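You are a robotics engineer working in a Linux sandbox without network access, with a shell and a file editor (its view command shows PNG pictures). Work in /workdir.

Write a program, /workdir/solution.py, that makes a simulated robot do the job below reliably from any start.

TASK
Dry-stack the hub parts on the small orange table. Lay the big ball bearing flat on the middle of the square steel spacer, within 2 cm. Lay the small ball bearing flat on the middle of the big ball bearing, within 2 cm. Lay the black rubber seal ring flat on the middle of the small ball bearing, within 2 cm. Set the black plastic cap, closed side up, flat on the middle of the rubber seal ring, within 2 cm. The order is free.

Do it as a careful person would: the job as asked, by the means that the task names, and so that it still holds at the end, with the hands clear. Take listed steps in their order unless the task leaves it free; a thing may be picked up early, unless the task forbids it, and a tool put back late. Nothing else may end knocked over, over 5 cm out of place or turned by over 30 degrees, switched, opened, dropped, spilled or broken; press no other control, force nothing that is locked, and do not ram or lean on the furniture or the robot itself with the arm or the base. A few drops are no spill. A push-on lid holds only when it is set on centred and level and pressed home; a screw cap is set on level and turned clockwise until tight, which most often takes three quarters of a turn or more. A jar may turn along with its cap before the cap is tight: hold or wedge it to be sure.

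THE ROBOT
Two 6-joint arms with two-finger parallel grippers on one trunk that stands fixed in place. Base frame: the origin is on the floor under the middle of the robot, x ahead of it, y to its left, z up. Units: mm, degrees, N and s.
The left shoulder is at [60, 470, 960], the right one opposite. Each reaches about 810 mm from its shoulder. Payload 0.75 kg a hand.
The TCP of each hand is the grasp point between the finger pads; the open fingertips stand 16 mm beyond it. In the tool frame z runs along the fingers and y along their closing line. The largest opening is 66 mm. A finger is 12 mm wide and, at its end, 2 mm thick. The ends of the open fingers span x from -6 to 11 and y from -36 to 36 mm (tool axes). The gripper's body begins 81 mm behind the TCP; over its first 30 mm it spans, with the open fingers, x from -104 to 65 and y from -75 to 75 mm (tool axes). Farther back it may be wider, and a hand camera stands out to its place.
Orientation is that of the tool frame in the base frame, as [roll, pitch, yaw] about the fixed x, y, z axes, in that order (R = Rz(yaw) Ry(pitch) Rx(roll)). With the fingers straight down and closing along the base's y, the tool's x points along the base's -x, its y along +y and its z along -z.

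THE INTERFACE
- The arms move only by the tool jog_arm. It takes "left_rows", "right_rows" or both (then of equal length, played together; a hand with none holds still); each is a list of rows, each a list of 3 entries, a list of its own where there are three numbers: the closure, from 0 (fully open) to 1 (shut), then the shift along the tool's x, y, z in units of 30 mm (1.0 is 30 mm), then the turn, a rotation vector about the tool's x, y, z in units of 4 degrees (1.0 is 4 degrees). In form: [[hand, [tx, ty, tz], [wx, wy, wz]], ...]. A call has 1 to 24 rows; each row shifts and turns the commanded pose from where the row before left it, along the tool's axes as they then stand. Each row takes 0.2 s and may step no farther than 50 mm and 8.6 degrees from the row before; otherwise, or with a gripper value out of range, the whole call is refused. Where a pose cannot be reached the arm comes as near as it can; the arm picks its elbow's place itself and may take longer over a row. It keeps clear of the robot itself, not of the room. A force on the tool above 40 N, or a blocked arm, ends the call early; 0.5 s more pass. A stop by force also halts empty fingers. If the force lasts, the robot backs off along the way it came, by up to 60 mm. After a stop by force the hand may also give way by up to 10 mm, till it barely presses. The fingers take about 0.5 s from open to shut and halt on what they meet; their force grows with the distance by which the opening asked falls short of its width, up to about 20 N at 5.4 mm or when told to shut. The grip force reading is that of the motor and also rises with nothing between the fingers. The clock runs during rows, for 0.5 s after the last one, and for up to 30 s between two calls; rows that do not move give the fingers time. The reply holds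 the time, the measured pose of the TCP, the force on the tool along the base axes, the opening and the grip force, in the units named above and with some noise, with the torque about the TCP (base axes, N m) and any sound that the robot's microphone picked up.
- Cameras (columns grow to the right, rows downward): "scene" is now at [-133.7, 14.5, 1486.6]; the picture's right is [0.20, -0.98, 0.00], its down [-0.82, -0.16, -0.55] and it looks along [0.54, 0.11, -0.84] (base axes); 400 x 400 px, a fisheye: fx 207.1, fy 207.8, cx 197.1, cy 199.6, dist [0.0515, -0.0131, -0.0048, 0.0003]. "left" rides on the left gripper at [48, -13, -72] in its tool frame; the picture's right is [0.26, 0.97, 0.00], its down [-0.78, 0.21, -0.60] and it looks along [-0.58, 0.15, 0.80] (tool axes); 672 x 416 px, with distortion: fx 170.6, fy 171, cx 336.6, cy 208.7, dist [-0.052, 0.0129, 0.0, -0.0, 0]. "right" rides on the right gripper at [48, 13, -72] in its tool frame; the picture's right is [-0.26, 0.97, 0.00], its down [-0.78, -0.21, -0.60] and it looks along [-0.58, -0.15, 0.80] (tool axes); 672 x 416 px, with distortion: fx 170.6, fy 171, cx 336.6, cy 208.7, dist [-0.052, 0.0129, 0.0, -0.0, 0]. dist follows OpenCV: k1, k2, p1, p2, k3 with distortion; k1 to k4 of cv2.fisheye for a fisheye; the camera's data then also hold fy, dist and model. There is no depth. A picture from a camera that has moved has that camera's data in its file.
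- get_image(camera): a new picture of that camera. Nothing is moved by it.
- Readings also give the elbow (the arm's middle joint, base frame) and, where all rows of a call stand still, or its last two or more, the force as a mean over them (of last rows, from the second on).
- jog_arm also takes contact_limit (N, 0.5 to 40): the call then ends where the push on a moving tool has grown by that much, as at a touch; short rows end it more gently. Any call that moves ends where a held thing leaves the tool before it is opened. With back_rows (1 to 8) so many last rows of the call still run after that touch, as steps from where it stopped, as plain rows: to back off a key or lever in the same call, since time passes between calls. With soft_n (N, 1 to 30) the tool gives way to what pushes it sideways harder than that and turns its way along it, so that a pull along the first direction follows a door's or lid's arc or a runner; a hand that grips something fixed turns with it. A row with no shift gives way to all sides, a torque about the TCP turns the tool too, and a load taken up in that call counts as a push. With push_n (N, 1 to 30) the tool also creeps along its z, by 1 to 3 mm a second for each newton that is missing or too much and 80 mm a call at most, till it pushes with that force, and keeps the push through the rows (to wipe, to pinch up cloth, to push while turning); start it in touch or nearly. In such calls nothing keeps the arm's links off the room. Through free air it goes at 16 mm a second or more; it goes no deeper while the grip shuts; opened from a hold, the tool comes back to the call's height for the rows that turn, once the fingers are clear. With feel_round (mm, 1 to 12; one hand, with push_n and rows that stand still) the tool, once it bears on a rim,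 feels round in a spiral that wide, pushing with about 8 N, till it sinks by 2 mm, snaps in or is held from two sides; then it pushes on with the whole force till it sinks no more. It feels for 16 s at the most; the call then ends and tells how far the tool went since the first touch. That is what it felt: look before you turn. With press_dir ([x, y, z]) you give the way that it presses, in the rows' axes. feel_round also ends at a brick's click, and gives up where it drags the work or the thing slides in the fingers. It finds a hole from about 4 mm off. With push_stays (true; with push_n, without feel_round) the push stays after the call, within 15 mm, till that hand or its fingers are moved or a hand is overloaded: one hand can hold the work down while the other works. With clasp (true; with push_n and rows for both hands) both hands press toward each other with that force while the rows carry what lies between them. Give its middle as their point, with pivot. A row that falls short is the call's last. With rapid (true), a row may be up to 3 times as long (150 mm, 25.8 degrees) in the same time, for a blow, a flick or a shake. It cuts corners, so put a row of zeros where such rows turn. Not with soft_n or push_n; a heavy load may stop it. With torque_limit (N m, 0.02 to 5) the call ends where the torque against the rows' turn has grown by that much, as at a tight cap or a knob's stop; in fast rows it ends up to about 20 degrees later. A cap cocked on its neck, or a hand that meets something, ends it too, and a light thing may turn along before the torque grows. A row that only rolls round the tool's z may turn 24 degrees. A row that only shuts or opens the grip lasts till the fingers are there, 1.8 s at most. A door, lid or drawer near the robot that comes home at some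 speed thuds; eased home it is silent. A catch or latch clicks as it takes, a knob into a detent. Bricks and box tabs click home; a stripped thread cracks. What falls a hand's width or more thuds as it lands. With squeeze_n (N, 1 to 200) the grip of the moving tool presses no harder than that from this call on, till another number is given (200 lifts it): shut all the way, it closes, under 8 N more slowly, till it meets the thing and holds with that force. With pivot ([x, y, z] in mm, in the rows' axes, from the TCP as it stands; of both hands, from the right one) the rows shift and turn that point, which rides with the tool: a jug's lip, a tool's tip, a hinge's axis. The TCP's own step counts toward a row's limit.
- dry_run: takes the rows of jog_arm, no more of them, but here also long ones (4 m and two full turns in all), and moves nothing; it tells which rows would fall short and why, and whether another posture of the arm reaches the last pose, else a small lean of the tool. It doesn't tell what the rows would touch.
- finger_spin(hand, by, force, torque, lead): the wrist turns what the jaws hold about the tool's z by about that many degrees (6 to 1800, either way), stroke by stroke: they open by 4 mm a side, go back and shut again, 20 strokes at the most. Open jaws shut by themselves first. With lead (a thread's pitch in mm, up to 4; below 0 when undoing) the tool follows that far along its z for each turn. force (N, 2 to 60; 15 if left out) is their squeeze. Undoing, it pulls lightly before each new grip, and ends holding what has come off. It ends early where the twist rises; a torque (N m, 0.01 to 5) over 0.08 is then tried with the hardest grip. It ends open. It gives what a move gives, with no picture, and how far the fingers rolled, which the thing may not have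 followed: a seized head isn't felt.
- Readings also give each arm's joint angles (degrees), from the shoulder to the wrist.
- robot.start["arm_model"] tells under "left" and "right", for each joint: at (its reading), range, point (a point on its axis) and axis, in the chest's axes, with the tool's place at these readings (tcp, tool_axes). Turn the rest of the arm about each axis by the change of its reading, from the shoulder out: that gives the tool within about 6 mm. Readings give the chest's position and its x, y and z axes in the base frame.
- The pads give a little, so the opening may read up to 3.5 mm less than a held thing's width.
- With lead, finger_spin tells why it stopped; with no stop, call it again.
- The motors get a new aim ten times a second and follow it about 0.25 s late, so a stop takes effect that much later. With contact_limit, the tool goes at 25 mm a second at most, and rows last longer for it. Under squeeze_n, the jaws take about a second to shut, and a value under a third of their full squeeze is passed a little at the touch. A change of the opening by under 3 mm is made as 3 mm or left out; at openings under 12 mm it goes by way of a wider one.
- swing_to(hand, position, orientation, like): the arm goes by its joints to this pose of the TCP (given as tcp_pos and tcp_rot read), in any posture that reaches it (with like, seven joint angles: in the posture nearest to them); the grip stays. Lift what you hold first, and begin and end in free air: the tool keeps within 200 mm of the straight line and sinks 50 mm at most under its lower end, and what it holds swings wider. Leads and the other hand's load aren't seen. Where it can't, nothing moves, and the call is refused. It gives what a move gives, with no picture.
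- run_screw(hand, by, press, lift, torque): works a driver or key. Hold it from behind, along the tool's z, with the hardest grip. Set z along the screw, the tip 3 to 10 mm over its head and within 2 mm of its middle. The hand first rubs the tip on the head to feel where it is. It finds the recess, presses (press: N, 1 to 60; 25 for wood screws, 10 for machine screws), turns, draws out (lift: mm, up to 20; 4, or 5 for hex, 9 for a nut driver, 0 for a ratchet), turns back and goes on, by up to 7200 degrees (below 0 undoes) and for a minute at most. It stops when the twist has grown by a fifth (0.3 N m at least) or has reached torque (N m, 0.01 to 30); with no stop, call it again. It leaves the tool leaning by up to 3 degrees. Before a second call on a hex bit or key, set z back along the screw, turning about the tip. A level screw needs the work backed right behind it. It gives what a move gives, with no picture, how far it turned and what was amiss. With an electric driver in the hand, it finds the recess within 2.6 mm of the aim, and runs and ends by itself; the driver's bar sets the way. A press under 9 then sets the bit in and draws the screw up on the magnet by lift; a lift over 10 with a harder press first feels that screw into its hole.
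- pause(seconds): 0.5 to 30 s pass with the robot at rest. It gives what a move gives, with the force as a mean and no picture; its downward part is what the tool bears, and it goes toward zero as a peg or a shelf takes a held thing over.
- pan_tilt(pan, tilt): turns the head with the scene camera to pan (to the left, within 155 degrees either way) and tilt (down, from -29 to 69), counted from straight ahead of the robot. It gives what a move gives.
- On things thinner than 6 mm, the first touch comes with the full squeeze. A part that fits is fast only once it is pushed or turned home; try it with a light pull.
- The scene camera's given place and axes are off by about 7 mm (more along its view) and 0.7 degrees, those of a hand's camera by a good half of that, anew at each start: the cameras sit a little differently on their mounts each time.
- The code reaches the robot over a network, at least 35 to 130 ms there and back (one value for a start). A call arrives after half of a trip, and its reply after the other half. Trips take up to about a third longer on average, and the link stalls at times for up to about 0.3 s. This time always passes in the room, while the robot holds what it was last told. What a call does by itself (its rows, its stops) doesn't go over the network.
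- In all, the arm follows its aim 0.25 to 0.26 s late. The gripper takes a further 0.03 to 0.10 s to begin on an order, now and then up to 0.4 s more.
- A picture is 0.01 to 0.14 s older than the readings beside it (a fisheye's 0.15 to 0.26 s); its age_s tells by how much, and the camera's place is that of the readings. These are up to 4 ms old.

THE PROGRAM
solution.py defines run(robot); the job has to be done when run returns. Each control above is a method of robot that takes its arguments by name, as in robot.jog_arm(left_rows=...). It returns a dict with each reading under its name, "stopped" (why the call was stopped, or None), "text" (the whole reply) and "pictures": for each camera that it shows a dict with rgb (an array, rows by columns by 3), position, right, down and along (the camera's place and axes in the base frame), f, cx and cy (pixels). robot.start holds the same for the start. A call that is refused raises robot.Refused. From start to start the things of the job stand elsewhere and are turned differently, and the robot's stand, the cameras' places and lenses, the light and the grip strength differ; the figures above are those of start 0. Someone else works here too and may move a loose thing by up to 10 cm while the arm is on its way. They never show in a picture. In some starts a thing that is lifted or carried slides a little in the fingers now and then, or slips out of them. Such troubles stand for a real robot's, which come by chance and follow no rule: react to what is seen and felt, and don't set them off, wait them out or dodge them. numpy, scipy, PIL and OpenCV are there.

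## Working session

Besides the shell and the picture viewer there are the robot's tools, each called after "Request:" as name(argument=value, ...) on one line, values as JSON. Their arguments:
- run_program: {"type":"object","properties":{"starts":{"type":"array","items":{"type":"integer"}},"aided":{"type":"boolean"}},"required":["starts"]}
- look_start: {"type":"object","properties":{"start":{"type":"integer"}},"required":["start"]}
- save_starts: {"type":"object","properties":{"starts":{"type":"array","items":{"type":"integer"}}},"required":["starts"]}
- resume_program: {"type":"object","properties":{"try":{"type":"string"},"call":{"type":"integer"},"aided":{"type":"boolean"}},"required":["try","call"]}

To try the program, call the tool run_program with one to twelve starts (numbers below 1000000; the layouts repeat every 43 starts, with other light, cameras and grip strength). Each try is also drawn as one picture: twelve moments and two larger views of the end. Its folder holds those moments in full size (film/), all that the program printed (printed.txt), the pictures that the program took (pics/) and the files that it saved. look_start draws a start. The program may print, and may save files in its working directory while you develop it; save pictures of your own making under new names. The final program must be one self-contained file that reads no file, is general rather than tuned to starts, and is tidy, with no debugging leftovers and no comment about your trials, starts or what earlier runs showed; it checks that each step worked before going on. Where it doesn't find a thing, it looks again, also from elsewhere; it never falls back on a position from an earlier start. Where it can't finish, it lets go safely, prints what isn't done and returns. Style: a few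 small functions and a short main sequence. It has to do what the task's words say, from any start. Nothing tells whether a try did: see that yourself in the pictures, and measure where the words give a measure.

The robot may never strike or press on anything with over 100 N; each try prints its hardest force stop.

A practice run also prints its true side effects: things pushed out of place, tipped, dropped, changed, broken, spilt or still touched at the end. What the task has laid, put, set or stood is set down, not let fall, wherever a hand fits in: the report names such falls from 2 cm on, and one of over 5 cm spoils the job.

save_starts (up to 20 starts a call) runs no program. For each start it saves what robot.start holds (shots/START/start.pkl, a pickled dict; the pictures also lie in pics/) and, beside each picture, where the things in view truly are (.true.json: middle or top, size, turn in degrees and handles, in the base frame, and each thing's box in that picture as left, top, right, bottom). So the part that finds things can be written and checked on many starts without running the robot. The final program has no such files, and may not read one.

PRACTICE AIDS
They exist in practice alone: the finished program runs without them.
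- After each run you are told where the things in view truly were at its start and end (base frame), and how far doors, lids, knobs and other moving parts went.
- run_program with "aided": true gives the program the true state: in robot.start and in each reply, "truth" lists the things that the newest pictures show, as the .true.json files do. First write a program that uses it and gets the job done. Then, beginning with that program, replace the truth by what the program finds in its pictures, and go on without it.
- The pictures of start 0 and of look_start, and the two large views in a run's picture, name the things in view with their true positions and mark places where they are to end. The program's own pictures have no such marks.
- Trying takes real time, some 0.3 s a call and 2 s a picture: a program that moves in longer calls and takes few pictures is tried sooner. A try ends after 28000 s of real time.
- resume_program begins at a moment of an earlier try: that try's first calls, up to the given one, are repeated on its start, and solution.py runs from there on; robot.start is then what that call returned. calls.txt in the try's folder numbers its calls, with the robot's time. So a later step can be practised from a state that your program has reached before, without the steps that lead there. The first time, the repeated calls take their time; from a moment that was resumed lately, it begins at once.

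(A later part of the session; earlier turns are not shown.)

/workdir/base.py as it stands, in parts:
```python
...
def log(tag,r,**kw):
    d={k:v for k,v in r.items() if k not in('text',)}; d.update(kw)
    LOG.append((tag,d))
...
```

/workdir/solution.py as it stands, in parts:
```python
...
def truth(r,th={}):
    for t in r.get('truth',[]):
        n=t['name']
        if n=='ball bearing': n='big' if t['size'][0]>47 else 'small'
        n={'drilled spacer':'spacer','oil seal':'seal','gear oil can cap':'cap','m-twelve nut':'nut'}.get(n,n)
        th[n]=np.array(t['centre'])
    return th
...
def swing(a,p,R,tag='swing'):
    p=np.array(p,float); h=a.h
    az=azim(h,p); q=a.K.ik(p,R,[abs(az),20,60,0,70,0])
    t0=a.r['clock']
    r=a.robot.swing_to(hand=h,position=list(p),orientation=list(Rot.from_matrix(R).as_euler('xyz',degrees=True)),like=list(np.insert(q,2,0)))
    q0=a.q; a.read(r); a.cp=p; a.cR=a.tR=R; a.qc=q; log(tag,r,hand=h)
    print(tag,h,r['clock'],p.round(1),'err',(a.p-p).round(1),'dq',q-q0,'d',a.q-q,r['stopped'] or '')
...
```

```bash
mkdir -p /workdir/src && cd /workdir/src && cat > a_head.py <<'E'
"""Dry-stacks the big bearing, the small bearing, the seal ring and the cap on the spacer.

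The head camera maps the table. Each part is then measured by a hand camera against that hand's own
fingertips, taken by its sides and set down on the part below. Units are mm and degrees.
"""
import itertools

import cv2
import numpy as np
from scipy.spatial.transform import Rotation

STACK = ("spacer", "big", "small", "seal", "cap")
TITLE = dict(spacer="spacer", big="big bearing", small="small bearing", seal="seal ring", cap="cap")
RADIUS = dict(spacer=33.0, big=26.0, small=21.0, seal=20.75, cap=19.4)
HEIGHT = dict(spacer=16.0, big=16.0, small=16.0, seal=7.0, cap=16.0)
BORE = dict(spacer=5.0, big=11.8, small=9.3, seal=14.5, cap=0.0)
SHIELD = dict(big=(20.7, 15.9), small=(16.6, 12.9))
SQUEEZE = dict(big=200, small=200, seal=4, cap=8)
TIP_HEIGHT = dict(big=5.0, small=5.0, seal=0.5, cap=5.0)
BLACK = ("seal", "cap")

UP = np.array([0.0, 0.0, 1.0])
TIP = np.array([8.4, 0.0, 16.0])
JOINTS = [0, 1, 3, 4, 5, 6]
OPENING, WRIST_TO_TCP, ARM_SPAN = 66.0, 200.0, 601.0


class Setback(Exception):
    """A step did not work out and has to be begun anew."""


def turn(vector):
    return Rotation.from_rotvec(vector, degrees=True).as_matrix()


def angles(rotation):
    return Rotation.from_matrix(rotation).as_rotvec(degrees=True)


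def lean(heading, tilt):
    """Tool axes with the jaws level and the fingers tilted from straight down toward heading."""
    return turn(UP * heading) @ turn([0, 180 - tilt, 0])


def bearing(vector):
    return np.degrees(np.arctan2(vector[1], vector[0]))


def level_length(vector):
    return np.hypot(vector[..., 0], vector[..., 1])


def span(half, step):
    return np.arange(-(half // step), half // step + 1) * step


def grid(*axes):
    return np.stack(np.meshgrid(*axes), -1).reshape(-1, len(axes))


E
cat > b_vis.py <<'E'
# ---------------------------------------------------------------- pictures

class View:
    """A picture with its camera's place, and the shades that steel and black parts show in."""

    def __init__(self, picture, eye=None, axes=None):
        self.data = picture
        self.eye = np.array(picture["position"] if eye is None else eye, float)
        self.axes = np.array([picture[key] for key in ("right", "down", "along")] if axes is None else axes, float)
        red, _, blue = cv2.split(cv2.GaussianBlur(picture["rgb"].astype(np.float32), (0, 0), 0.7))
        self.shades = dict(steel=blue - 0.5 * red, black=0.4 * blue - red, level=red + 15, seen=np.ones_like(red))

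    def pixels(self, points):
        p = (points - self.eye) @ self.axes.T
        xy = p[..., :2] / np.maximum(p[..., 2:], 1.0)
        r = np.linalg.norm(xy, axis=-1, keepdims=True) + 1e-9
        k = self.data["dist"]
        if self.data["model"] == "fisheye":
            xy = xy / r * np.arctan(r) * np.polyval([*k[::-1], 1], np.arctan(r) ** 2)
        else:
            xy = xy * np.polyval([k[4], k[1], k[0], 1], r * r)
        return xy * [self.data["f"], self.data["fy"]] + [self.data["cx"], self.data["cy"]]

    def sample(self, shade, pixels):
        rows = pixels.reshape(-1, pixels.shape[-2], 2).astype(np.float32)
        parts = [cv2.remap(self.shades[shade], rows[i:i + 30000], None, cv2.INTER_LINEAR)
                 for i in range(0, len(rows), 30000)]
        return np.concatenate(parts).reshape(pixels.shape[:-1])

    def contrast(self, shade, inner, outer):
        level = np.maximum(np.maximum(self.sample("level", inner), self.sample("level", outer)), 15)
        seen = self.sample("seen", inner) * self.sample("seen", outer)
        return seen * np.tanh((self.sample(shade, inner) - self.sample(shade, outer)) / (0.2 * level))

    def hide(self, points):
        """Leaves out what lies behind the body with these corners."""
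        cv2.fillConvexPoly(self.shades["seen"], cv2.convexHull(self.pixels(points).round().astype(np.int32)), 0)


def circle(radius, z, inward, count=36):
    a = np.linspace(0, 2 * np.pi, count, endpoint=False)
    radial = np.c_[np.cos(a), np.sin(a), 0 * a]
    return np.stack([radial * radius + z * UP, np.cross(UP, radial), -inward * radial], 1)


def line(a, b, inside, count):
    a, b = np.array(a, float), np.array(b, float)
    return np.array([[a + t * (b - a), (b - a) / np.linalg.norm(b - a), inside] for t in np.linspace(0.1, 0.9, count)])


def placed(edges, rotation, place):
    edges = edges @ rotation.T
    edges[:, 0] += place
    return edges


def outline(name, eye):
    """Rows of (point, tangent, way into the part) on the edges seen from eye, counted from the part's foot."""
    r, h = RADIUS[name], HEIGHT[name]
    if name == "spacer":
        side = line([r, -r, h], [r, r, h], [-1, 0, 0], 20)
        return np.concatenate([side @ turn(UP * a).T for a in (0, 90, 180, 270)])
    if name in SHIELD:
        return np.concatenate([circle(ring, h, (-1) ** i) for i, ring in enumerate((r, *SHIELD[name], BORE[name]))])
    top, foot = circle(r, h, 1, 60), circle(r, 0, 1, 60)
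    near = top[:, 2] @ eye < -r
    edges = [top[~near], foot[near]]
    for i in np.flatnonzero(near != np.roll(near, 1)):
        edges.append(line(foot[i, 0], top[i, 0], top[i, 2], int(h / 3)))
    for z in (0, h) if BORE[name] else ():
        rim = circle(BORE[name], z, -1)
        other = eye + (rim[:, 0] - eye) * (h - z - eye[2]) / (z - eye[2])
        edges.append(rim[level_length(other) < BORE[name]])
    return np.concatenate(edges)


def finger_outline():
    edges = []
    for s in (-1, 1):
        a, b = TIP + [0, 33.4 * s, 0], TIP + [-10.4, 33.4 * s, 0]
        edges += [line(a, b, [0, s, 0], 8), line(a, a + [2.4, 7.5 * s, -14], [-1, 0, 0], 12),
                  line(b, b + [-5, 1.35 * s, -14], [1, 0, 0], 12)]
    return np.concatenate(edges)


def normals(view, edges):
    at = view.pixels(edges[:, 0])
    along = view.pixels(edges[:, 0] + 0.1 * edges[:, 1]) - at
    across = along[:, ::-1] * [1, -1] / (np.linalg.norm(along, axis=1, keepdims=True) + 1e-9)
    inward = ((view.pixels(edges[:, 0] + 0.1 * edges[:, 2]) - at) * across).sum(1)
    return at, across * np.sign(inward)[:, None]


def refine(view, shade, model, start, spread):
    """Draws the edges model(x) onto the picture's; gives x and the share of them that match."""
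    x, free = np.array(start, float), np.eye(len(start))
    for reach in (4, 4, 3, 3, 2, 2, 1.5, 1.5):
        at, across = normals(view, model(x))
        steps = span(reach, 0.125)
        probe = at[:, None] + steps[:, None] * across[:, None]
        inner, outer = probe + 0.7 * across[:, None], probe - 0.7 * across[:, None]
        best = (view.sample(shade, inner) - view.sample(shade, outer)).argmax(1)
        gap = steps[best]
        weight = np.clip(2 * view.contrast(shade, inner, outer)[np.arange(len(best)), best], 0, 1) * (abs(gap) < reach)
        slope = np.array([((view.pixels(model(x + 0.01 * e)[:, 0]) - at) * across).sum(1) * 100 for e in free]).T
        step, prior = 0 * x, 1 / np.square(spread)
        for _ in range(5):
            pull = slope.T * weight / (1 + ((gap - slope @ step) / (0.25 * reach)) ** 2) ** 2
            step = np.linalg.solve(pull @ slope + free * prior, pull @ gap + (start - x) * prior)
        x += step
    return x, np.sum(weight / (1 + (gap / 0.8) ** 4)) / max(view.sample("seen", at).sum(), 0.5 * len(at))


def fit_part(view, name, guess, reach, depth, slant):
    """The foot and the tilt of the part near guess, and how well it matches."""
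    shade = "black" if name in BLACK else "steel"
    edges = outline(name, view.eye - guess)[::2]
    step, yaws = (3.5, np.arange(0, 90, 7.5)) if name == "spacer" else (2.5, [0])
    feet = guess + grid(span(reach, step), span(reach, step), span(depth, 6))
    scores = []
    for yaw in yaws:
        point, _, inside = (edges @ turn(UP * yaw).T).transpose(1, 0, 2)
        inner, outer = (view.pixels(feet[:, None] + point + s * inside) for s in (2, -2))
        scores.append(view.contrast(shade, inner, outer).mean(1))
    i, j = np.unravel_index(np.argmax(scores), np.shape(scores))
    edges = outline(name, view.eye - feet[j])
    x, match = refine(view, shade, lambda x: placed(edges, turn([*x[3:5], 0]) @ turn(UP * x[5]), x[:3]),
                      [*feet[j], 0, 0, yaws[i]], [20, 20, 20, slant, slant, 20 if name == "spacer" else 0.01])
    return x[:3], np.array([*x[3:5], 0]), match


def fit_mount(view):
    """Where the open fingertips show that the camera sits; view is in the tool's axes."""
    edges = finger_outline()
    shifts = grid(span(14, 1.5), span(14, 1.5), span(18, 3)) @ view.axes
    moved, across = view.pixels(shifts[:, None] + edges[:, 0]), normals(view, edges)[1]
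    start = shifts[view.contrast("black", moved + 2 * across, moved - 2 * across).mean(1).argmax()]
    shift, match = refine(view, "black", lambda x: placed(edges, np.eye(3), x), start, [20] * 3)
    return view.eye - shift, match


E
cat > d_arm.py <<'E'
# ---------------------------------------------------------------- the arms

class Arm:
    """One arm. Places are in its own readings; offset takes the head camera's map to them."""

    def __init__(self, robot, side):
        self.robot, self.side = robot, side
        model, chest = robot.start["arm_model"][side], np.array(robot.start["chest position"])
        self.zero, self.limits = np.array(model["at"])[JOINTS], np.array(model["range"])[JOINTS]
        self.points, self.axes = np.array(model["point"])[JOINTS] + chest, np.array(model["axis"])[JOINTS]
        self.home = model["tcp"] + chest, turn(angles(np.transpose(model["tool_axes"])))
        self.shoulder = self.points[1]
        self.skew, self.offset, self.sighted = np.zeros(3), np.zeros(3), False
        self.lag_bias = np.zeros((2, 6))
        self.closure, self.held = 0.0, None
        self.read(robot.start)
        self.command = self.tcp, self.rotation
        view = View(robot.start["pictures"][side])
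        self.lens = view.axes @ self.rotation
        self.mount, self.mount_match = self.rotation.T @ (view.eye - self.tcp), 0.0

    def forward(self, joints):
        rotation, shift, axes, points = np.eye(3), np.zeros(3), [], []
        for axis, point, step in zip(self.axes, self.points, turn(self.axes * (joints - self.zero)[:, None])):
            axes.append(rotation @ axis)
            points.append(rotation @ point + shift)
            rotation, shift = rotation @ step, shift + rotation @ (point - step @ point)
        tcp = rotation @ self.home[0] + shift
        return tcp, rotation @ self.home[1], np.c_[np.radians(np.cross(axes, tcp - points)), axes].T

    def inverse(self, tcp, rotation, seed=None, trust=0.0):
        seed = np.array([-bearing(tcp - self.shoulder), 20, 60, 0, 70, 0]) if seed is None else seed
        joints = seed.astype(float)
        for _ in range(40):
            at, axes, slope = self.forward(joints)
            miss = np.r_[tcp - at, angles(rotation @ axes.T)]
            step = np.linalg.solve(slope.T @ slope + (trust + 1e-3) * np.eye(6), slope.T @ miss + trust * (seed - joints))
            joints += step * 15 / max(abs(step).max(), 15)
            if abs(step).max() < 1e-3:
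                break
        return joints

    def read(self, reply):
        self.tcp, self.width = np.array(reply[self.side + "_tcp_pos"]), reply[self.side + "_width"]
        self.rotation = Rotation.from_euler("xyz", reply[self.side + "_tcp_rot"], degrees=True).as_matrix()
        self.joints = self.inverse(self.tcp, self.rotation, np.array(reply[self.side + "_joint angles"])[JOINTS], 2.0)
        if reply["stopped"]:
            raise Setback(f"the {self.side} arm was stopped: {reply['stopped']}")

    def radial(self, place):
        return turn(UP * bearing(place - self.shoulder))

    def true_turn(self, tcp):
        """From the tool's axes as read to the axes as they truly stand."""
        return turn(self.radial(tcp) @ self.skew)

    @property
    def tool(self):
        return self.true_turn(self.tcp) @ self.rotation

    def spare_reach(self, tcp, tool):
        wrist = tcp - self.true_turn(tcp).T @ tool[:, 2] * WRIST_TO_TCP
        return ARM_SPAN - np.linalg.norm(wrist - self.shoulder)

    def posture(self, tcp, tool):
        if self.spare_reach(tcp, tool) < 0:
            raise Setback(f"the {self.side} arm does not reach {tcp.round()}")
        return self.inverse(tcp, self.true_turn(tcp).T @ tool)

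    def raised(self, joints, height):
        """The posture with the tool that much higher, by the shoulder alone."""
        return joints + np.eye(6)[1] * height / self.forward(joints)[2][2, 1]

    def lag(self, joints, way):
        """How far friction and weight leave each joint from its command after a move that way."""
        reach = level_length(self.forward(joints)[0] - self.shoulder)
        rising, falling = self.lag_bias + [[-0.12, 0.2, -0.15, -0.1, -0.25, -0.12],
                                           [0.12, 0.57 + 0.0036 * reach, 1.1, 0.1, 0.4, 0.12]]
        return (rising + falling + np.clip(way / 0.08, -1, 1) * (rising - falling)) / 2

    def rows_to(self, tcp, rotation):
        at, axes = self.command
        spin = angles(axes.T @ rotation)
        count = 1 + int(max(np.linalg.norm(tcp - at) / 45, np.linalg.norm(spin) / 8))
        self.command = tcp, rotation
        return [[self.closure, list((axes @ turn(spin * i / count)).T @ (tcp - at) / count / 30), list(spin / count / 4)]
                for i in range(count)]

    def play(self, rows, **options):
        for i in range(0, len(rows), 24):
            self.read(self.robot.jog_arm(**{self.side + "_rows": rows[i:i + 24]}, **options))

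    def move(self, *goals, pace=25, learn=True):
        """Goes through these postures, commanding each joint ahead by its lag."""
        rows, start = [], self.joints
        for goal in goals:
            way = goal - start
            rows += self.rows_to(*self.forward(start - self.lag(start, np.clip(way, -0.06, 0.06)))[:2])
            count = 1 + int(np.linalg.norm(self.forward(goal)[0] - self.forward(start)[0]) / pace)
            for joints in np.linspace(start, goal, count + 1)[1:]:
                rows += self.rows_to(*self.forward(joints - self.lag(joints, way))[:2])
            start = goal
        self.play(rows + self.rows_to(*self.command))
        if learn:
            miss = np.clip(self.joints - goal, -0.6, 0.6) * np.where(abs(way) > 0.3, 0.7, 0.4)
            self.lag_bias += miss * [way > 0.08, way < -0.08]

    def settle(self):
        """Takes the push off all joints without moving them."""
        self.move(self.joints, learn=False)

    def swing(self, joints):
        joints = joints - self.lag(joints, joints - self.joints)
        self.command = self.forward(joints)[:2]
        self.read(self.robot.swing_to(
            hand=self.side, position=list(self.command[0]), like=list(np.insert(joints, 2, 0)),
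            orientation=list(Rotation.from_matrix(self.command[1]).as_euler("xyz", degrees=True))))

    def jaws(self, opening, squeeze=200):
        self.closure = float(np.clip(1 - opening / OPENING, 0, 1))
        self.play(self.rows_to(*self.command) * 2, squeeze_n=squeeze)

    def park(self):
        """Goes up and out of the head camera's sight of the table."""
        rest = self.shoulder * [1, 0.9, 1] + [240, 0, 240]
        if np.linalg.norm(self.tcp - rest) > 50:
            self.swing(self.inverse(rest, lean(0, 0)))

    def look(self):
        picture = self.robot.get_image(camera=self.side)["pictures"][self.side]
        if self.closure == 0 and self.mount_match < 0.9:
            mount, match = fit_mount(View(picture, self.mount, self.lens))
            if match > max(self.mount_match, 0.6):
                self.mount, self.mount_match = mount, match
        view = View(picture, self.tcp + self.tool @ self.mount, self.lens @ self.tool.T)
        if self.held:
            name, foot, axes = self.held
            rims = np.concatenate([circle(RADIUS[name] + 1.5, z, 1)[:, 0] for z in (-1, HEIGHT[name] + 1)])
            view.hide(self.tcp + (foot + rims @ axes.T) @ self.tool.T)
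        return view


E
cat > e_job.py <<'E'
# ---------------------------------------------------------------- planning

def opening_for(name):
    return min(2 * RADIUS[name] + 16, OPENING)


def grasp_pose(name, foot, heading, tilt):
    """TCP and tool axes at which the fingertips stand on both sides of the part."""
    tool = lean(heading, tilt)
    tip = foot + turn(UP * heading) @ [0.15 * (tilt - 40), 0, TIP_HEIGHT[name]]
    return tip - tool @ TIP, tool


def hand_corners(opening):
    back, half = np.array([0, 6, 12, 20, 30, 45, 58]), opening / 2
    fingers = [np.c_[x, s * y, TIP[2] - back] for s in (-1, 1) for y in (half + 0 * back, half + 3 + 0.5 * back)
               for x in (TIP[0] + np.maximum(0.17 * back, 0.8 * back - 27), -2 - 0.36 * back)]
    return np.concatenate([*fingers, grid([56], span(26, 13), [-66]), grid([67], span(26, 13), [-82]),
                           grid([30], span(75, 25), [-81])])


def clearance(points, obstacles):
    """The least gap between the points and upright cylinders, given as rows of x, y, top and radius."""
    apart = points[:, None] - obstacles[:, :3]
    return np.maximum(level_length(apart) - obstacles[:, 3], apart[..., 2]).min()


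def plan_grasp(arm, name, foot, goal, obstacles):
    """The cheapest (cost, heading, tilt) at which this arm both takes the part and reaches the goal."""
    foot, goal, corners, plans = foot + arm.offset, goal + arm.offset, hand_corners(opening_for(name)), []
    for tilt in range(28, 55, 2):
        spare = arm.spare_reach(*grasp_pose(name, goal, bearing(goal - arm.shoulder), tilt))
        for swerve in span(45, 7.5) if spare > -12 else ():
            heading = bearing(foot - arm.shoulder) + swerve
            tcp, tool = grasp_pose(name, foot, heading, tilt)
            gap = clearance(tcp - arm.offset + corners @ tool.T, obstacles)
            if arm.spare_reach(tcp, tool) > 4 and gap > 0:
                cost = tilt / 10 + abs(swerve) / 15 + max(0, 12 - gap) ** 2 / 10 + max(0, 10 - spare) / 5
                plans.append((cost, heading, tilt))
    return min(plans, default=(np.inf, None, None))


# ---------------------------------------------------------------- taking and setting down

def measure(arm, name, guess, reach=12, depth=6):
    """Finds the part's foot near guess. As the part lies flat, its seeming tilt corrects the arm's skew."""
    foot, tilt, match = fit_part(arm.look(), name, guess, reach, depth, 1.5 if arm.sighted else 6)
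    note('measure', arm, name=name, guess=guess, foot=foot, tilt=tilt, match=match)
    if match < 0.45:
        raise Setback(f"the {TITLE[name]} is not where it was")
    if name == "spacer":
        return foot
    tilt = tilt * (1.0 if not arm.sighted else 0.3 if name == "cap" else 0.7)
    arm.skew -= arm.radial(arm.tcp).T @ tilt
    arm.sighted = True
    return arm.tcp + turn(-tilt) @ (foot - arm.tcp)


def aim(arm, name, foot, pose_at, height):
    """Hovers till a shoulder move alone leads to pose_at(the named part's foot); gives that foot and posture."""
    goal, reach = arm.posture(*pose_at(foot)), 30
    for _ in range(5):
        arm.move(arm.raised(goal, height))
        foot, reach = measure(arm, name, foot, reach), 12
        goal = arm.posture(*pose_at(foot))
        below = np.where(np.arange(6) == 1, goal, arm.joints)
        miss = level_length(arm.forward(below)[0] - arm.forward(goal)[0])
        note('aim', arm, miss=miss)
        if miss < 1.5:
            break
    return foot, goal


def lower_to_touch(arm, goal):
    """Goes down past goal in small steps till the tool stops following."""
    arm.move(arm.raised(goal, 4), pace=12)
    for depth in range(0, 25, 4):
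        before = arm.tcp[2]
        arm.move(arm.raised(goal, -depth), learn=False)
        note('lower', arm, depth=depth, dz=arm.tcp[2] - arm.forward(goal)[0][2])
        if depth and before - arm.tcp[2] < 1.5:
            return arm.settle()
    raise Setback("nothing bears the hand where it should")


def take(arm, scene, name, goal):
    _, heading, tilt = plan_grasp(arm, name, scene.feet[name], goal, scene.obstacles(name))
    foot = scene.feet[name] + arm.offset
    arm.swing(arm.raised(arm.posture(*grasp_pose(name, foot, heading, tilt)), 90))
    arm.play(arm.rows_to(*arm.command))
    foot = measure(arm, name, foot, 40, 24)
    arm.offset = foot - scene.feet[name]
    cost, heading, tilt = plan_grasp(arm, name, scene.feet[name], goal, scene.obstacles(name))
    note('plan', arm, cost=cost, heading=heading, tilt=tilt, offset=arm.offset, skew=arm.skew)
    if heading is None:
        raise Setback(f"the {arm.side} arm cannot move the {TITLE[name]}")
    arm.jaws(opening_for(name))
    foot, posture = aim(arm, name, foot, lambda at: grasp_pose(name, at, heading, tilt), 42)
    arm.offset = foot - scene.feet[name]
    if name == "seal":
        lower_to_touch(arm, posture)
    else:
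        arm.move(arm.raised(posture, 5), pace=12)
        arm.move(posture)
        arm.settle()
    note('down', arm, err=arm.radial(foot).T @ (arm.tcp - arm.forward(posture)[0]))
    arm.held = name, arm.tool.T @ (foot - arm.tcp) * [1, 0, 1], arm.tool.T
    arm.jaws(0, SQUEEZE[name])
    note('grip', arm, width=arm.width, pic=True)
    if not -9 < arm.width - 2 * RADIUS[name] < 3:
        raise Setback(f"the fingers missed the {TITLE[name]}")
    arm.move(arm.raised(arm.joints, 30), pace=12)
    note('lifted', arm, width=arm.width, pic=True)
    return tilt


def held_pose(arm, foot, tilt):
    """TCP and tool axes that bring the held part's foot there, leaning more only where the reach is short."""
    for extra in range(9):
        tool = lean(bearing(foot - arm.shoulder), tilt + extra)
        tcp = foot - tool @ arm.held[1]
        if arm.spare_reach(tcp, tool) > 1:
            break
    return tcp, tool


def put(arm, scene, name, base, tilt):
    foot = scene.feet[base] + arm.offset
    pose_at = lambda at: held_pose(arm, at + UP * HEIGHT[base], tilt)
    goal = arm.posture(*pose_at(foot))
    arm.move(arm.raised(arm.joints, max(0, arm.forward(goal)[0][2] + 25 - arm.tcp[2])), arm.raised(goal, 42))
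    foot, posture = aim(arm, base, foot, pose_at, 42)
    lower_to_touch(arm, posture)
    note('set', arm, err=arm.radial(foot).T @ (arm.tcp - arm.forward(posture)[0]), width=arm.width, pic=True)
    arm.held = None
    arm.jaws(OPENING)
    arm.move(arm.raised(arm.joints, 50), pace=15)
    seen = measure(arm, name, foot + UP * HEIGHT[base])
    note('placed', arm, off=arm.radial(foot).T @ (seen - foot - UP * HEIGHT[base]))
    scene.feet[base] = foot - arm.offset
    scene.feet[name] = seen - arm.offset
    arm.move(arm.raised(arm.joints, 40))


def run(robot):
    arms = [Arm(robot, side) for side in ("left", "right")]
    for arm in arms:
        arm.play(arm.rows_to(arm.tcp + [0, np.sign(arm.shoulder[1]) * 60, 40], arm.rotation))
        arm.park()
        arm.look()
    robot.pan_tilt(pan=0, tilt=40)
    for base, name in zip(STACK, STACK[1:]):
        scene = survey(robot)
        goal = scene.feet[base] + UP * HEIGHT[base]
        costs = [plan_grasp(arm, name, scene.feet[name], goal, scene.obstacles(name))[0] for arm in arms]
        arm = arms[np.argmin(costs)]
        note('choose', arm, name=name, costs=np.array(costs))
        if not np.isfinite(min(costs)):
            break
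        tilt = take(arm, scene, name, goal)
        put(arm, scene, name, base, tilt)
        arm.park()
    survey(robot)
E
cat > c_truth.py <<'E'
class Scene:
    def obstacles(self, name):
        return np.array([[*f[:2], f[2] + HEIGHT.get(n, 10), RADIUS.get(n, 11) * (1.35 if n == 'spacer' else 1)] for n, f in self.feet.items() if n != name])


def survey(robot):
    r = robot.get_image(camera='scene')
    s = Scene()
    s.feet = {n: np.array(t['centre']) - UP * HEIGHT.get(n, 10) / 2 for n, t in named(r).items() if n in (*STACK, 'nut')}
    return s


E
cat > z_dev.py <<'E'


# ---- development wrapper
import pickle, traceback
np.set_printoptions(precision=1, suppress=True, linewidth=200)
LOG = []
def named(r):
    th = {}
    for t in r.get('truth', []):
        n = t['name']
        if n == 'ball bearing': n = 'big' if t['size'][0] > 47 else 'small'
        th[{'drilled spacer': 'spacer', 'oil seal': 'seal', 'gear oil can cap': 'cap', 'm-twelve nut': 'nut'}.get(n, n)] = t
    return th
class Spy:
    def __init__(s, robot):
        s.r = robot; s.start = robot.start; s.Refused = robot.Refused; s.n = 0
        LOG.append(('call', 'start', {}, dict(robot.start), 0))
    def __getattr__(s, k):
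        def f(**kw):
            r = getattr(s.r, k)(**kw); s.n += 1
            LOG.append(('call', k, kw, dict(r), s.n)); return r
        return f
def note(tag, arm=None, pic=False, **kw):
    st = {}
    if arm is not None:
        if pic and DEVPICS: arm.robot.get_image(camera=arm.side)
        st = dict(side=arm.side, tcp=arm.tcp.copy(), tool=arm.tool, mount=arm.mount.copy(), lens=arm.lens, held=arm.held, joints=arm.joints.copy(), skew=arm.skew.copy(), bias=arm.lag_bias.copy(), mount_match=arm.mount_match)
    LOG.append(('note', tag, {k: (v.copy() if hasattr(v, 'copy') else v) for k, v in kw.items()}, st, 0))
_run = run
def run(robot):
    try:
        _run(Spy(robot))
    except Exception as e:
        LOG.append(('note', 'crash', dict(tb=traceback.format_exc()), {}, 0)); print('CRASH', repr(e))
    pickle.dump(LOG, open('log.pkl', 'wb'))
E
cd .. && cat > build.sh <<'E'
#!/bin/bash
# usage: build.sh survey_file devpics
cd /workdir
cat src/a_head.py src/b_vis.py src/$1 src/d_arm.py src/e_job.py src/z_dev.py > solution.py
echo "DEVPICS = $2" >> solution.py
cp solution.py dev.py
python3 -c "import dev"
E
chmod +x build.sh && ./build.sh c_truth.py True && cat > t7.py <<'E'
import pickle,time,lay
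from dev import *
class R: pass
for i in range(43):
    r=R(); r.start=pickle.load(open(f'shots/{i}/start.pkl','rb')); arms=[Arm(r,s) for s in ('left','right')]
    th=lay.truth(i)
    if 'seal' not in th: continue
    s=Scene(); s.feet={n:np.array([*t['centre'][:2],985.]) for n,t in th.items() if n in (*STACK,'nut')}
    o=f'{i:2d} ';t0=time.time()
    for base,name in zip(STACK,STACK[1:]):
        goal=s.feet[base]+UP*HEIGHT[base]
        P=[plan_grasp(a,name,s.feet[name],goal,s.obstacles(name)) for a in arms]; k=int(np.argmin([p[0] for p in P])); c,h,t=P[k]
        o+=f"{name} {'LR'[k]} c{c:4.1f} "+(f"t{t} s{h-bearing(s.feet[name]-arms[k].shoulder):4.0f} | " if h is not None else 'RELAY    | ')
        s.feet[name]=goal
    print(o,f'{time.time()-t0:.1f}')
a=arms[0]
for p in ([400,0,1000],[550,100,1000]):
  for a in arms:
    q=a.posture(*grasp_pose('big',np.array(p,float),bearing(p-a.shoulder),45)); print(q, a.forward(q)[0], a.axes[0])
E
python3 t7.py
```

```text
 0 big L c 2.8 t28 s   0 | small R c 2.8 t28 s   0 | seal L c 2.8 t28 s   0 | cap L c 2.8 t28 s   0 |  0.1
 1 big L c 2.8 t28 s   0 | small L c 3.0 t30 s   0 | seal L c 2.8 t28 s   0 | cap R c 3.8 t38 s   0 |  0.1
 2 big R c 2.8 t28 s   0 | small R c 2.8 t28 s   0 | seal R c 2.8 t28 s   0 | cap R c 2.9 t28 s   0 |  0.1
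 3 big L c 2.8 t28 s   0 | small L c 2.8 t28 s   0 | seal L c 3.6 t36 s   0 | cap R c 4.8 t48 s   0 |  0.1
 4 big L c 2.8 t28 s   0 | small L c 2.8 t28 s   0 | seal L c 2.8 t28 s   0 | cap R c 4.4 t44 s   0 |  0.1
 5 big R c 2.8 t28 s   0 | small R c 2.8 t28 s   0 | seal R c 3.4 t34 s   0 | cap R c 2.8 t28 s   0 |  0.1
 6 big R c 2.8 t28 s   0 | small R c 2.8 t28 s   0 | seal L c 3.8 t38 s   0 | cap R c 3.0 t30 s   0 |  0.1
 7 big L c 4.2 t42 s   0 | small L c 4.4 t44 s   0 | seal L c 4.6 t46 s   0 | cap R c 6.9 t54 s   0 |  0.0
 8 big L c 2.8 t28 s   0 | small L c 2.8 t28 s   0 | seal L c 3.0 t30 s   0 | cap R c 2.8 t28 s   0 |  0.1
 9 big R c 2.8 t28 s   0 | small R c 2.8 t28 s   0 | seal R c 3.6 t36 s   0 | cap R c 2.8 t28 s   0 |  0.1
10 big L c 2.8 t28 s   0 | small R c 3.0 t28 s   0 | seal L c 2.8 t28 s   0 | cap R c 3.2 t32 s   0 |  0.1
11 big L c 2.8 t28 s   0 | small R c 2.8 t28 s   0 | seal L c 4.3 t28 s   0 | cap R c 2.8 t28 s   0 |  0.1
12 big L c 2.8 t28 s   0 | small R c 2.8 t28 s   0 | seal L c 2.8 t28 s   0 | cap R c 2.8 t28 s   0 |  0.1
13 big R c 4.0 t40 s   0 | small L c 4.2 t42 s   0 | seal L c 3.6 t36 s   0 | cap L c 2.9 t28 s   0 |  0.1
14 big L c 3.4 t34 s   0 | small L c 3.5 t34 s   0 | seal L c 3.6 t36 s   0 | cap L c 8.5 t54 s  15 |  0.0
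15 big L c 5.1 t50 s   0 | small L c 5.2 t52 s   0 | seal L c 5.4 t54 s   0 | cap L c 5.6 t54 s   0 |  0.0
16 big L c 2.8 t28 s   0 | small R c 3.0 t30 s   0 | seal L c 2.8 t28 s   0 | cap R c 3.2 t32 s   0 |  0.1
17 big L c 2.8 t28 s   0 | small R c 2.8 t28 s   0 | seal L c 2.8 t28 s   0 | cap R c 2.8 t28 s   0 |  0.1
18 big L c 2.8 t28 s   0 | small R c 2.8 t28 s   0 | seal L c 3.0 t30 s   0 | cap L c 3.8 t38 s   0 |  0.1
19 big L c 2.8 t28 s   0 | small L c 2.8 t28 s   0 | seal L c 2.8 t28 s   0 | cap R c 2.8 t28 s   0 |  0.1
20 big L c 2.8 t28 s   0 | small L c 2.8 t28 s   0 | seal L c 2.8 t28 s   0 | cap R c 2.8 t28 s   0 |  0.1
21 big L c 2.8 t28 s   0 | small L c 2.8 t28 s   0 | seal L c15.8 t30 s   8 | cap R c 4.4 t44 s   0 |  0.1
22 big L c 2.8 t28 s   0 | small L c 2.8 t28 s   0 | seal L c 3.0 t30 s   0 | cap R c 2.8 t28 s   0 |  0.1
23 big R c 2.8 t28 s   0 | small R c 2.8 t28 s   0 | seal L c 4.2 t42 s   0 | cap L c 4.4 t44 s   0 |  0.1
24 big L c 2.8 t28 s   0 | small R c 2.8 t28 s   0 | seal L c 2.8 t28 s   0 | cap R c 2.8 t28 s   0 |  0.1
26 big R c 4.2 t40 s   0 | small R c 4.2 t42 s   0 | seal L c inf RELAY    | cap R c 4.6 t46 s   0 |  0.0
27 big R c 3.8 t38 s   0 | small L c 2.8 t28 s   0 | seal R c 2.8 t28 s   0 | cap L c 2.8 t28 s   0 |  0.1
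28 big L c 3.2 t32 s   0 | small L c 4.8 t48 s   0 | seal L c 3.6 t36 s   0 | cap L c 6.4 t48 s  15 |  0.1
29 big L c 2.8 t28 s   0 | small R c 2.8 t28 s   0 | seal L c 2.8 t28 s   0 | cap R c 4.2 t42 s   0 |  0.1
30 big L c 2.8 t28 s   0 | small R c 3.3 t32 s   0 | seal L c 2.8 t28 s   0 | cap R c 3.6 t36 s   0 |  0.1
31 big L c 4.4 t44 s   0 | small L c 4.6 t46 s   0 | seal L c 4.7 t46 s   0 | cap L c 5.4 t48 s   8 |  0.0
32 big L c 2.8 t28 s   0 | small R c 2.8 t28 s   0 | seal L c 2.8 t28 s   0 | cap R c 2.8 t28 s   0 |  0.1
33 big L c 2.8 t28 s   0 | small R c 3.2 t32 s   0 | seal L c 2.8 t28 s   0 | cap R c 5.2 t52 s   0 |  0.1
34 big R c 2.8 t28 s   0 | small R c 2.8 t28 s   0 | seal L c 4.0 t40 s   0 | cap R c 7.7 t28 s  38 |  0.1
35 big L c 2.8 t28 s   0 | small R c 2.8 t28 s   0 | seal L c 3.8 t38 s   0 | cap R c 4.6 t46 s   0 |  0.1
36 big L c 3.2 t32 s   0 | small L c 5.0 t50 s   0 | seal L c13.1 t50 s -38 | cap R c 5.5 t54 s   0 |  0.1
37 big R c 3.0 t30 s   0 | small L c 2.8 t28 s   0 | seal R c 3.0 t30 s   0 | cap L c 2.8 t28 s   0 |  0.1
38 big L c 2.8 t28 s   0 | small R c 2.8 t28 s   0 | seal L c 4.6 t46 s   0 | cap R c 3.4 t34 s   0 |  0.1
39 big L c 2.8 t28 s   0 | small L c 3.0 t30 s   0 | seal L c 3.2 t32 s   0 | cap R c 4.7 t46 s   0 |  0.1
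40 big L c 2.8 t28 s   0 | small R c 3.6 t36 s   0 | seal L c 2.8 t28 s   0 | cap L c 4.7 t42 s  -8 |  0.1
41 big L c 2.8 t28 s   0 | small L c 3.0 t30 s   0 | seal L c 2.8 t28 s   0 | cap R c 4.2 t42 s   0 |  0.1
42 big R c 5.2 t52 s   0 | small R c 5.4 t54 s   0 | seal L c 7.8 t54 s   0 | cap R c 6.6 t54 s   0 |  0.0
[54.1 16.4 86.5 -0.  32.1 -0. ] [ 397.3    3.7 1022.3] [ 0.  0. -1.]
[54.1 16.4 86.6 -0.  32.  -0. ] [ 397.3   -3.7 1022.3] [0. 0. 1.]
[37.1 23.1 76.4 -0.  35.6 -0. ] [ 546.3  102.8 1022.3] [ 0.  0. -1.]Traceback (most recent call last):
  File "/workdir/t7.py", line 19, in <module>
    q=a.posture(*grasp_pose('big',np.array(p,float),bearing(p-a.shoulder),45)); print(q, a.forward(q)[0], a.axes[0])
  File "/workdir/dev.py", line 280, in posture
    raise Setback(f"the {self.side} arm does not reach {tcp.round()}")
dev.Setback: the right arm does not reach [ 547.   96. 1022.]
```

```bash
cd /workdir; sed -i 's/np.array(\[-bearing(tcp - self.shoulder), 20/np.array([self.axes[0, 2] * bearing(tcp - self.shoulder), 20/' src/d_arm.py; ./build.sh c_truth.py True
cat > rep.py <<'E'
import pickle,sys,glob,numpy as np
from dev import named,Rotation
np.set_printoptions(precision=1,suppress=True,linewidth=220)
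def load(d): return pickle.load(open(d+'/log.pkl','rb'))
def show(d,calls=False,skip=()):
    th={};clock=0;n=0
    print('=====',d)
    for kind,tag,kw,r,k in load(d):
        if kind=='call':
            n=k;clock=r.get('clock',clock)
            new=named(r)
            for a,t in new.items():
                if a in th and a in('spacer','big','small','seal','cap','nut') and np.linalg.norm(np.array(t['centre'])-th[a]['centre'])>0.9: print(f'      truth {a} {t["centre"]} tilt {t.get("tilt")}')
            th.update(new)
            if r.get('stopped') or 'sound' in r: print('   STOP',k,tag,r.get('stopped'),r.get('sound'))
            if calls: print('   ',k,tag,clock,r.get('left_tcp_pos'),r.get('right_tcp_pos'))
        elif tag not in skip:
            print(n,f'{clock:.0f}s',tag,r.get('side','-')[0],' '.join(f'{a}={v:.2f}' if isinstance(v,float) else f'{a}={v}' for a,v in kw.items()))
if __name__=='__main__':
    for p in sys.argv[1:]:
        for d in sorted(glob.glob('runs/'+p)): show(d)
E
```

```text
(no output)
```

Request:
run_program(starts=[0,2], aided=true)

```text
start 0: the program ran to its end; ended at 144 s after 131 calls; force stops 0; side effects: none; picture: runs/007_start0/film.png
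truly, at the start (base frame, mm): ball bearing middle [303.0, 36.0, 993.0], turned -175.0 degrees; drilled spacer middle [418.0, 18.0, 993.0], turned -35.0 degrees; ball bearing middle [496.0, -121.0, 993.0], turned 168.0 degrees; oil seal middle [467.0, 195.0, 988.0], turned -7.0 degrees; gear oil can cap middle [531.0, 67.0, 993.0], turned 18.0 degrees; gearbox jack lever middle [217.0, -13.0, 855.0], turned to -0.0 degrees (shut 0.0, open 34.0); m-twelve nut middle [602.0, 50.0, 990.0], turned -45.0 degrees; gearbox table middle [495.0, 71.0, 848.0], slid to -0.0 (shut 0.0, open 90.0)
truly, at the end (base frame, mm): ball bearing middle [411.0, 23.0, 1009.0], turned -166.0 degrees; drilled spacer middle [418.0, 18.0, 993.0], turned -35.0 degrees; ball bearing middle [410.0, 23.0, 1025.0], turned -176.0 degrees; oil seal middle [410.0, 25.0, 1036.0], turned -25.0 degrees; gear oil can cap middle [409.0, 25.0, 1048.0], turned 7.0 degrees
truly, parts that move: gearbox jack lever turns from 0 (shut) to 34 (open) degrees: -0 at the start, -0 to -0 on the way, -0 at the end; gearbox table slides from 0 (shut) to 90 (open) mm: -0 at the start, -0 to -0 on the way, -0 at the end; gearbox jack release valve turns from 0 (shut) to 90 (open) degrees: 0 at the start, 0 to 0 on the way, 0 at the end

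start 2: the program ran to its end; ended at 132 s after 121 calls; force stops 0; side effects: none; picture: runs/007_start2/film.png
truly, at the start (base frame, mm): ball bearing middle [381.0, 56.0, 993.0], turned 6.0 degrees; drilled spacer middle [509.0, -47.0, 993.0], turned -8.0 degrees; ball bearing middle [410.0, -109.0, 993.0], turned 149.0 degrees; oil seal middle [379.0, -7.0, 988.0], turned -176.0 degrees; gear oil can cap middle [562.0, -129.0, 993.0], turned -140.0 degrees; gearbox jack lever middle [294.0, 88.0, 855.0], turned to -0.0 degrees (shut 0.0, open 34.0); m-twelve nut middle [613.0, -140.0, 990.0], turned -90.0 degrees; gearbox table middle [550.0, -50.0, 848.0], slid to -0.0 (shut 0.0, open 90.0)
truly, at the end (base frame, mm): ball bearing middle [509.0, -46.0, 1009.0], turned -7.0 degrees; drilled spacer middle [509.0, -47.0, 993.0], turned -8.0 degrees; oil seal middle [509.0, -43.0, 1036.0], turned 173.0 degrees; gear oil can cap middle [510.0, -43.0, 1048.0], turned -130.0 degrees
truly, parts that move: gearbox jack lever turns from 0 (shut) to 34 (open) degrees: -0 at the start, -0 to -0 on the way, -0 at the end; gearbox table slides from 0 (shut) to 90 (open) mm: -0 at the start, -0 to -0 on the way, -0 at the end; gearbox jack release valve turns from 0 (shut) to 90 (open) degrees: 0 at the start, 0 to 0 on the way, 0 at the end
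```

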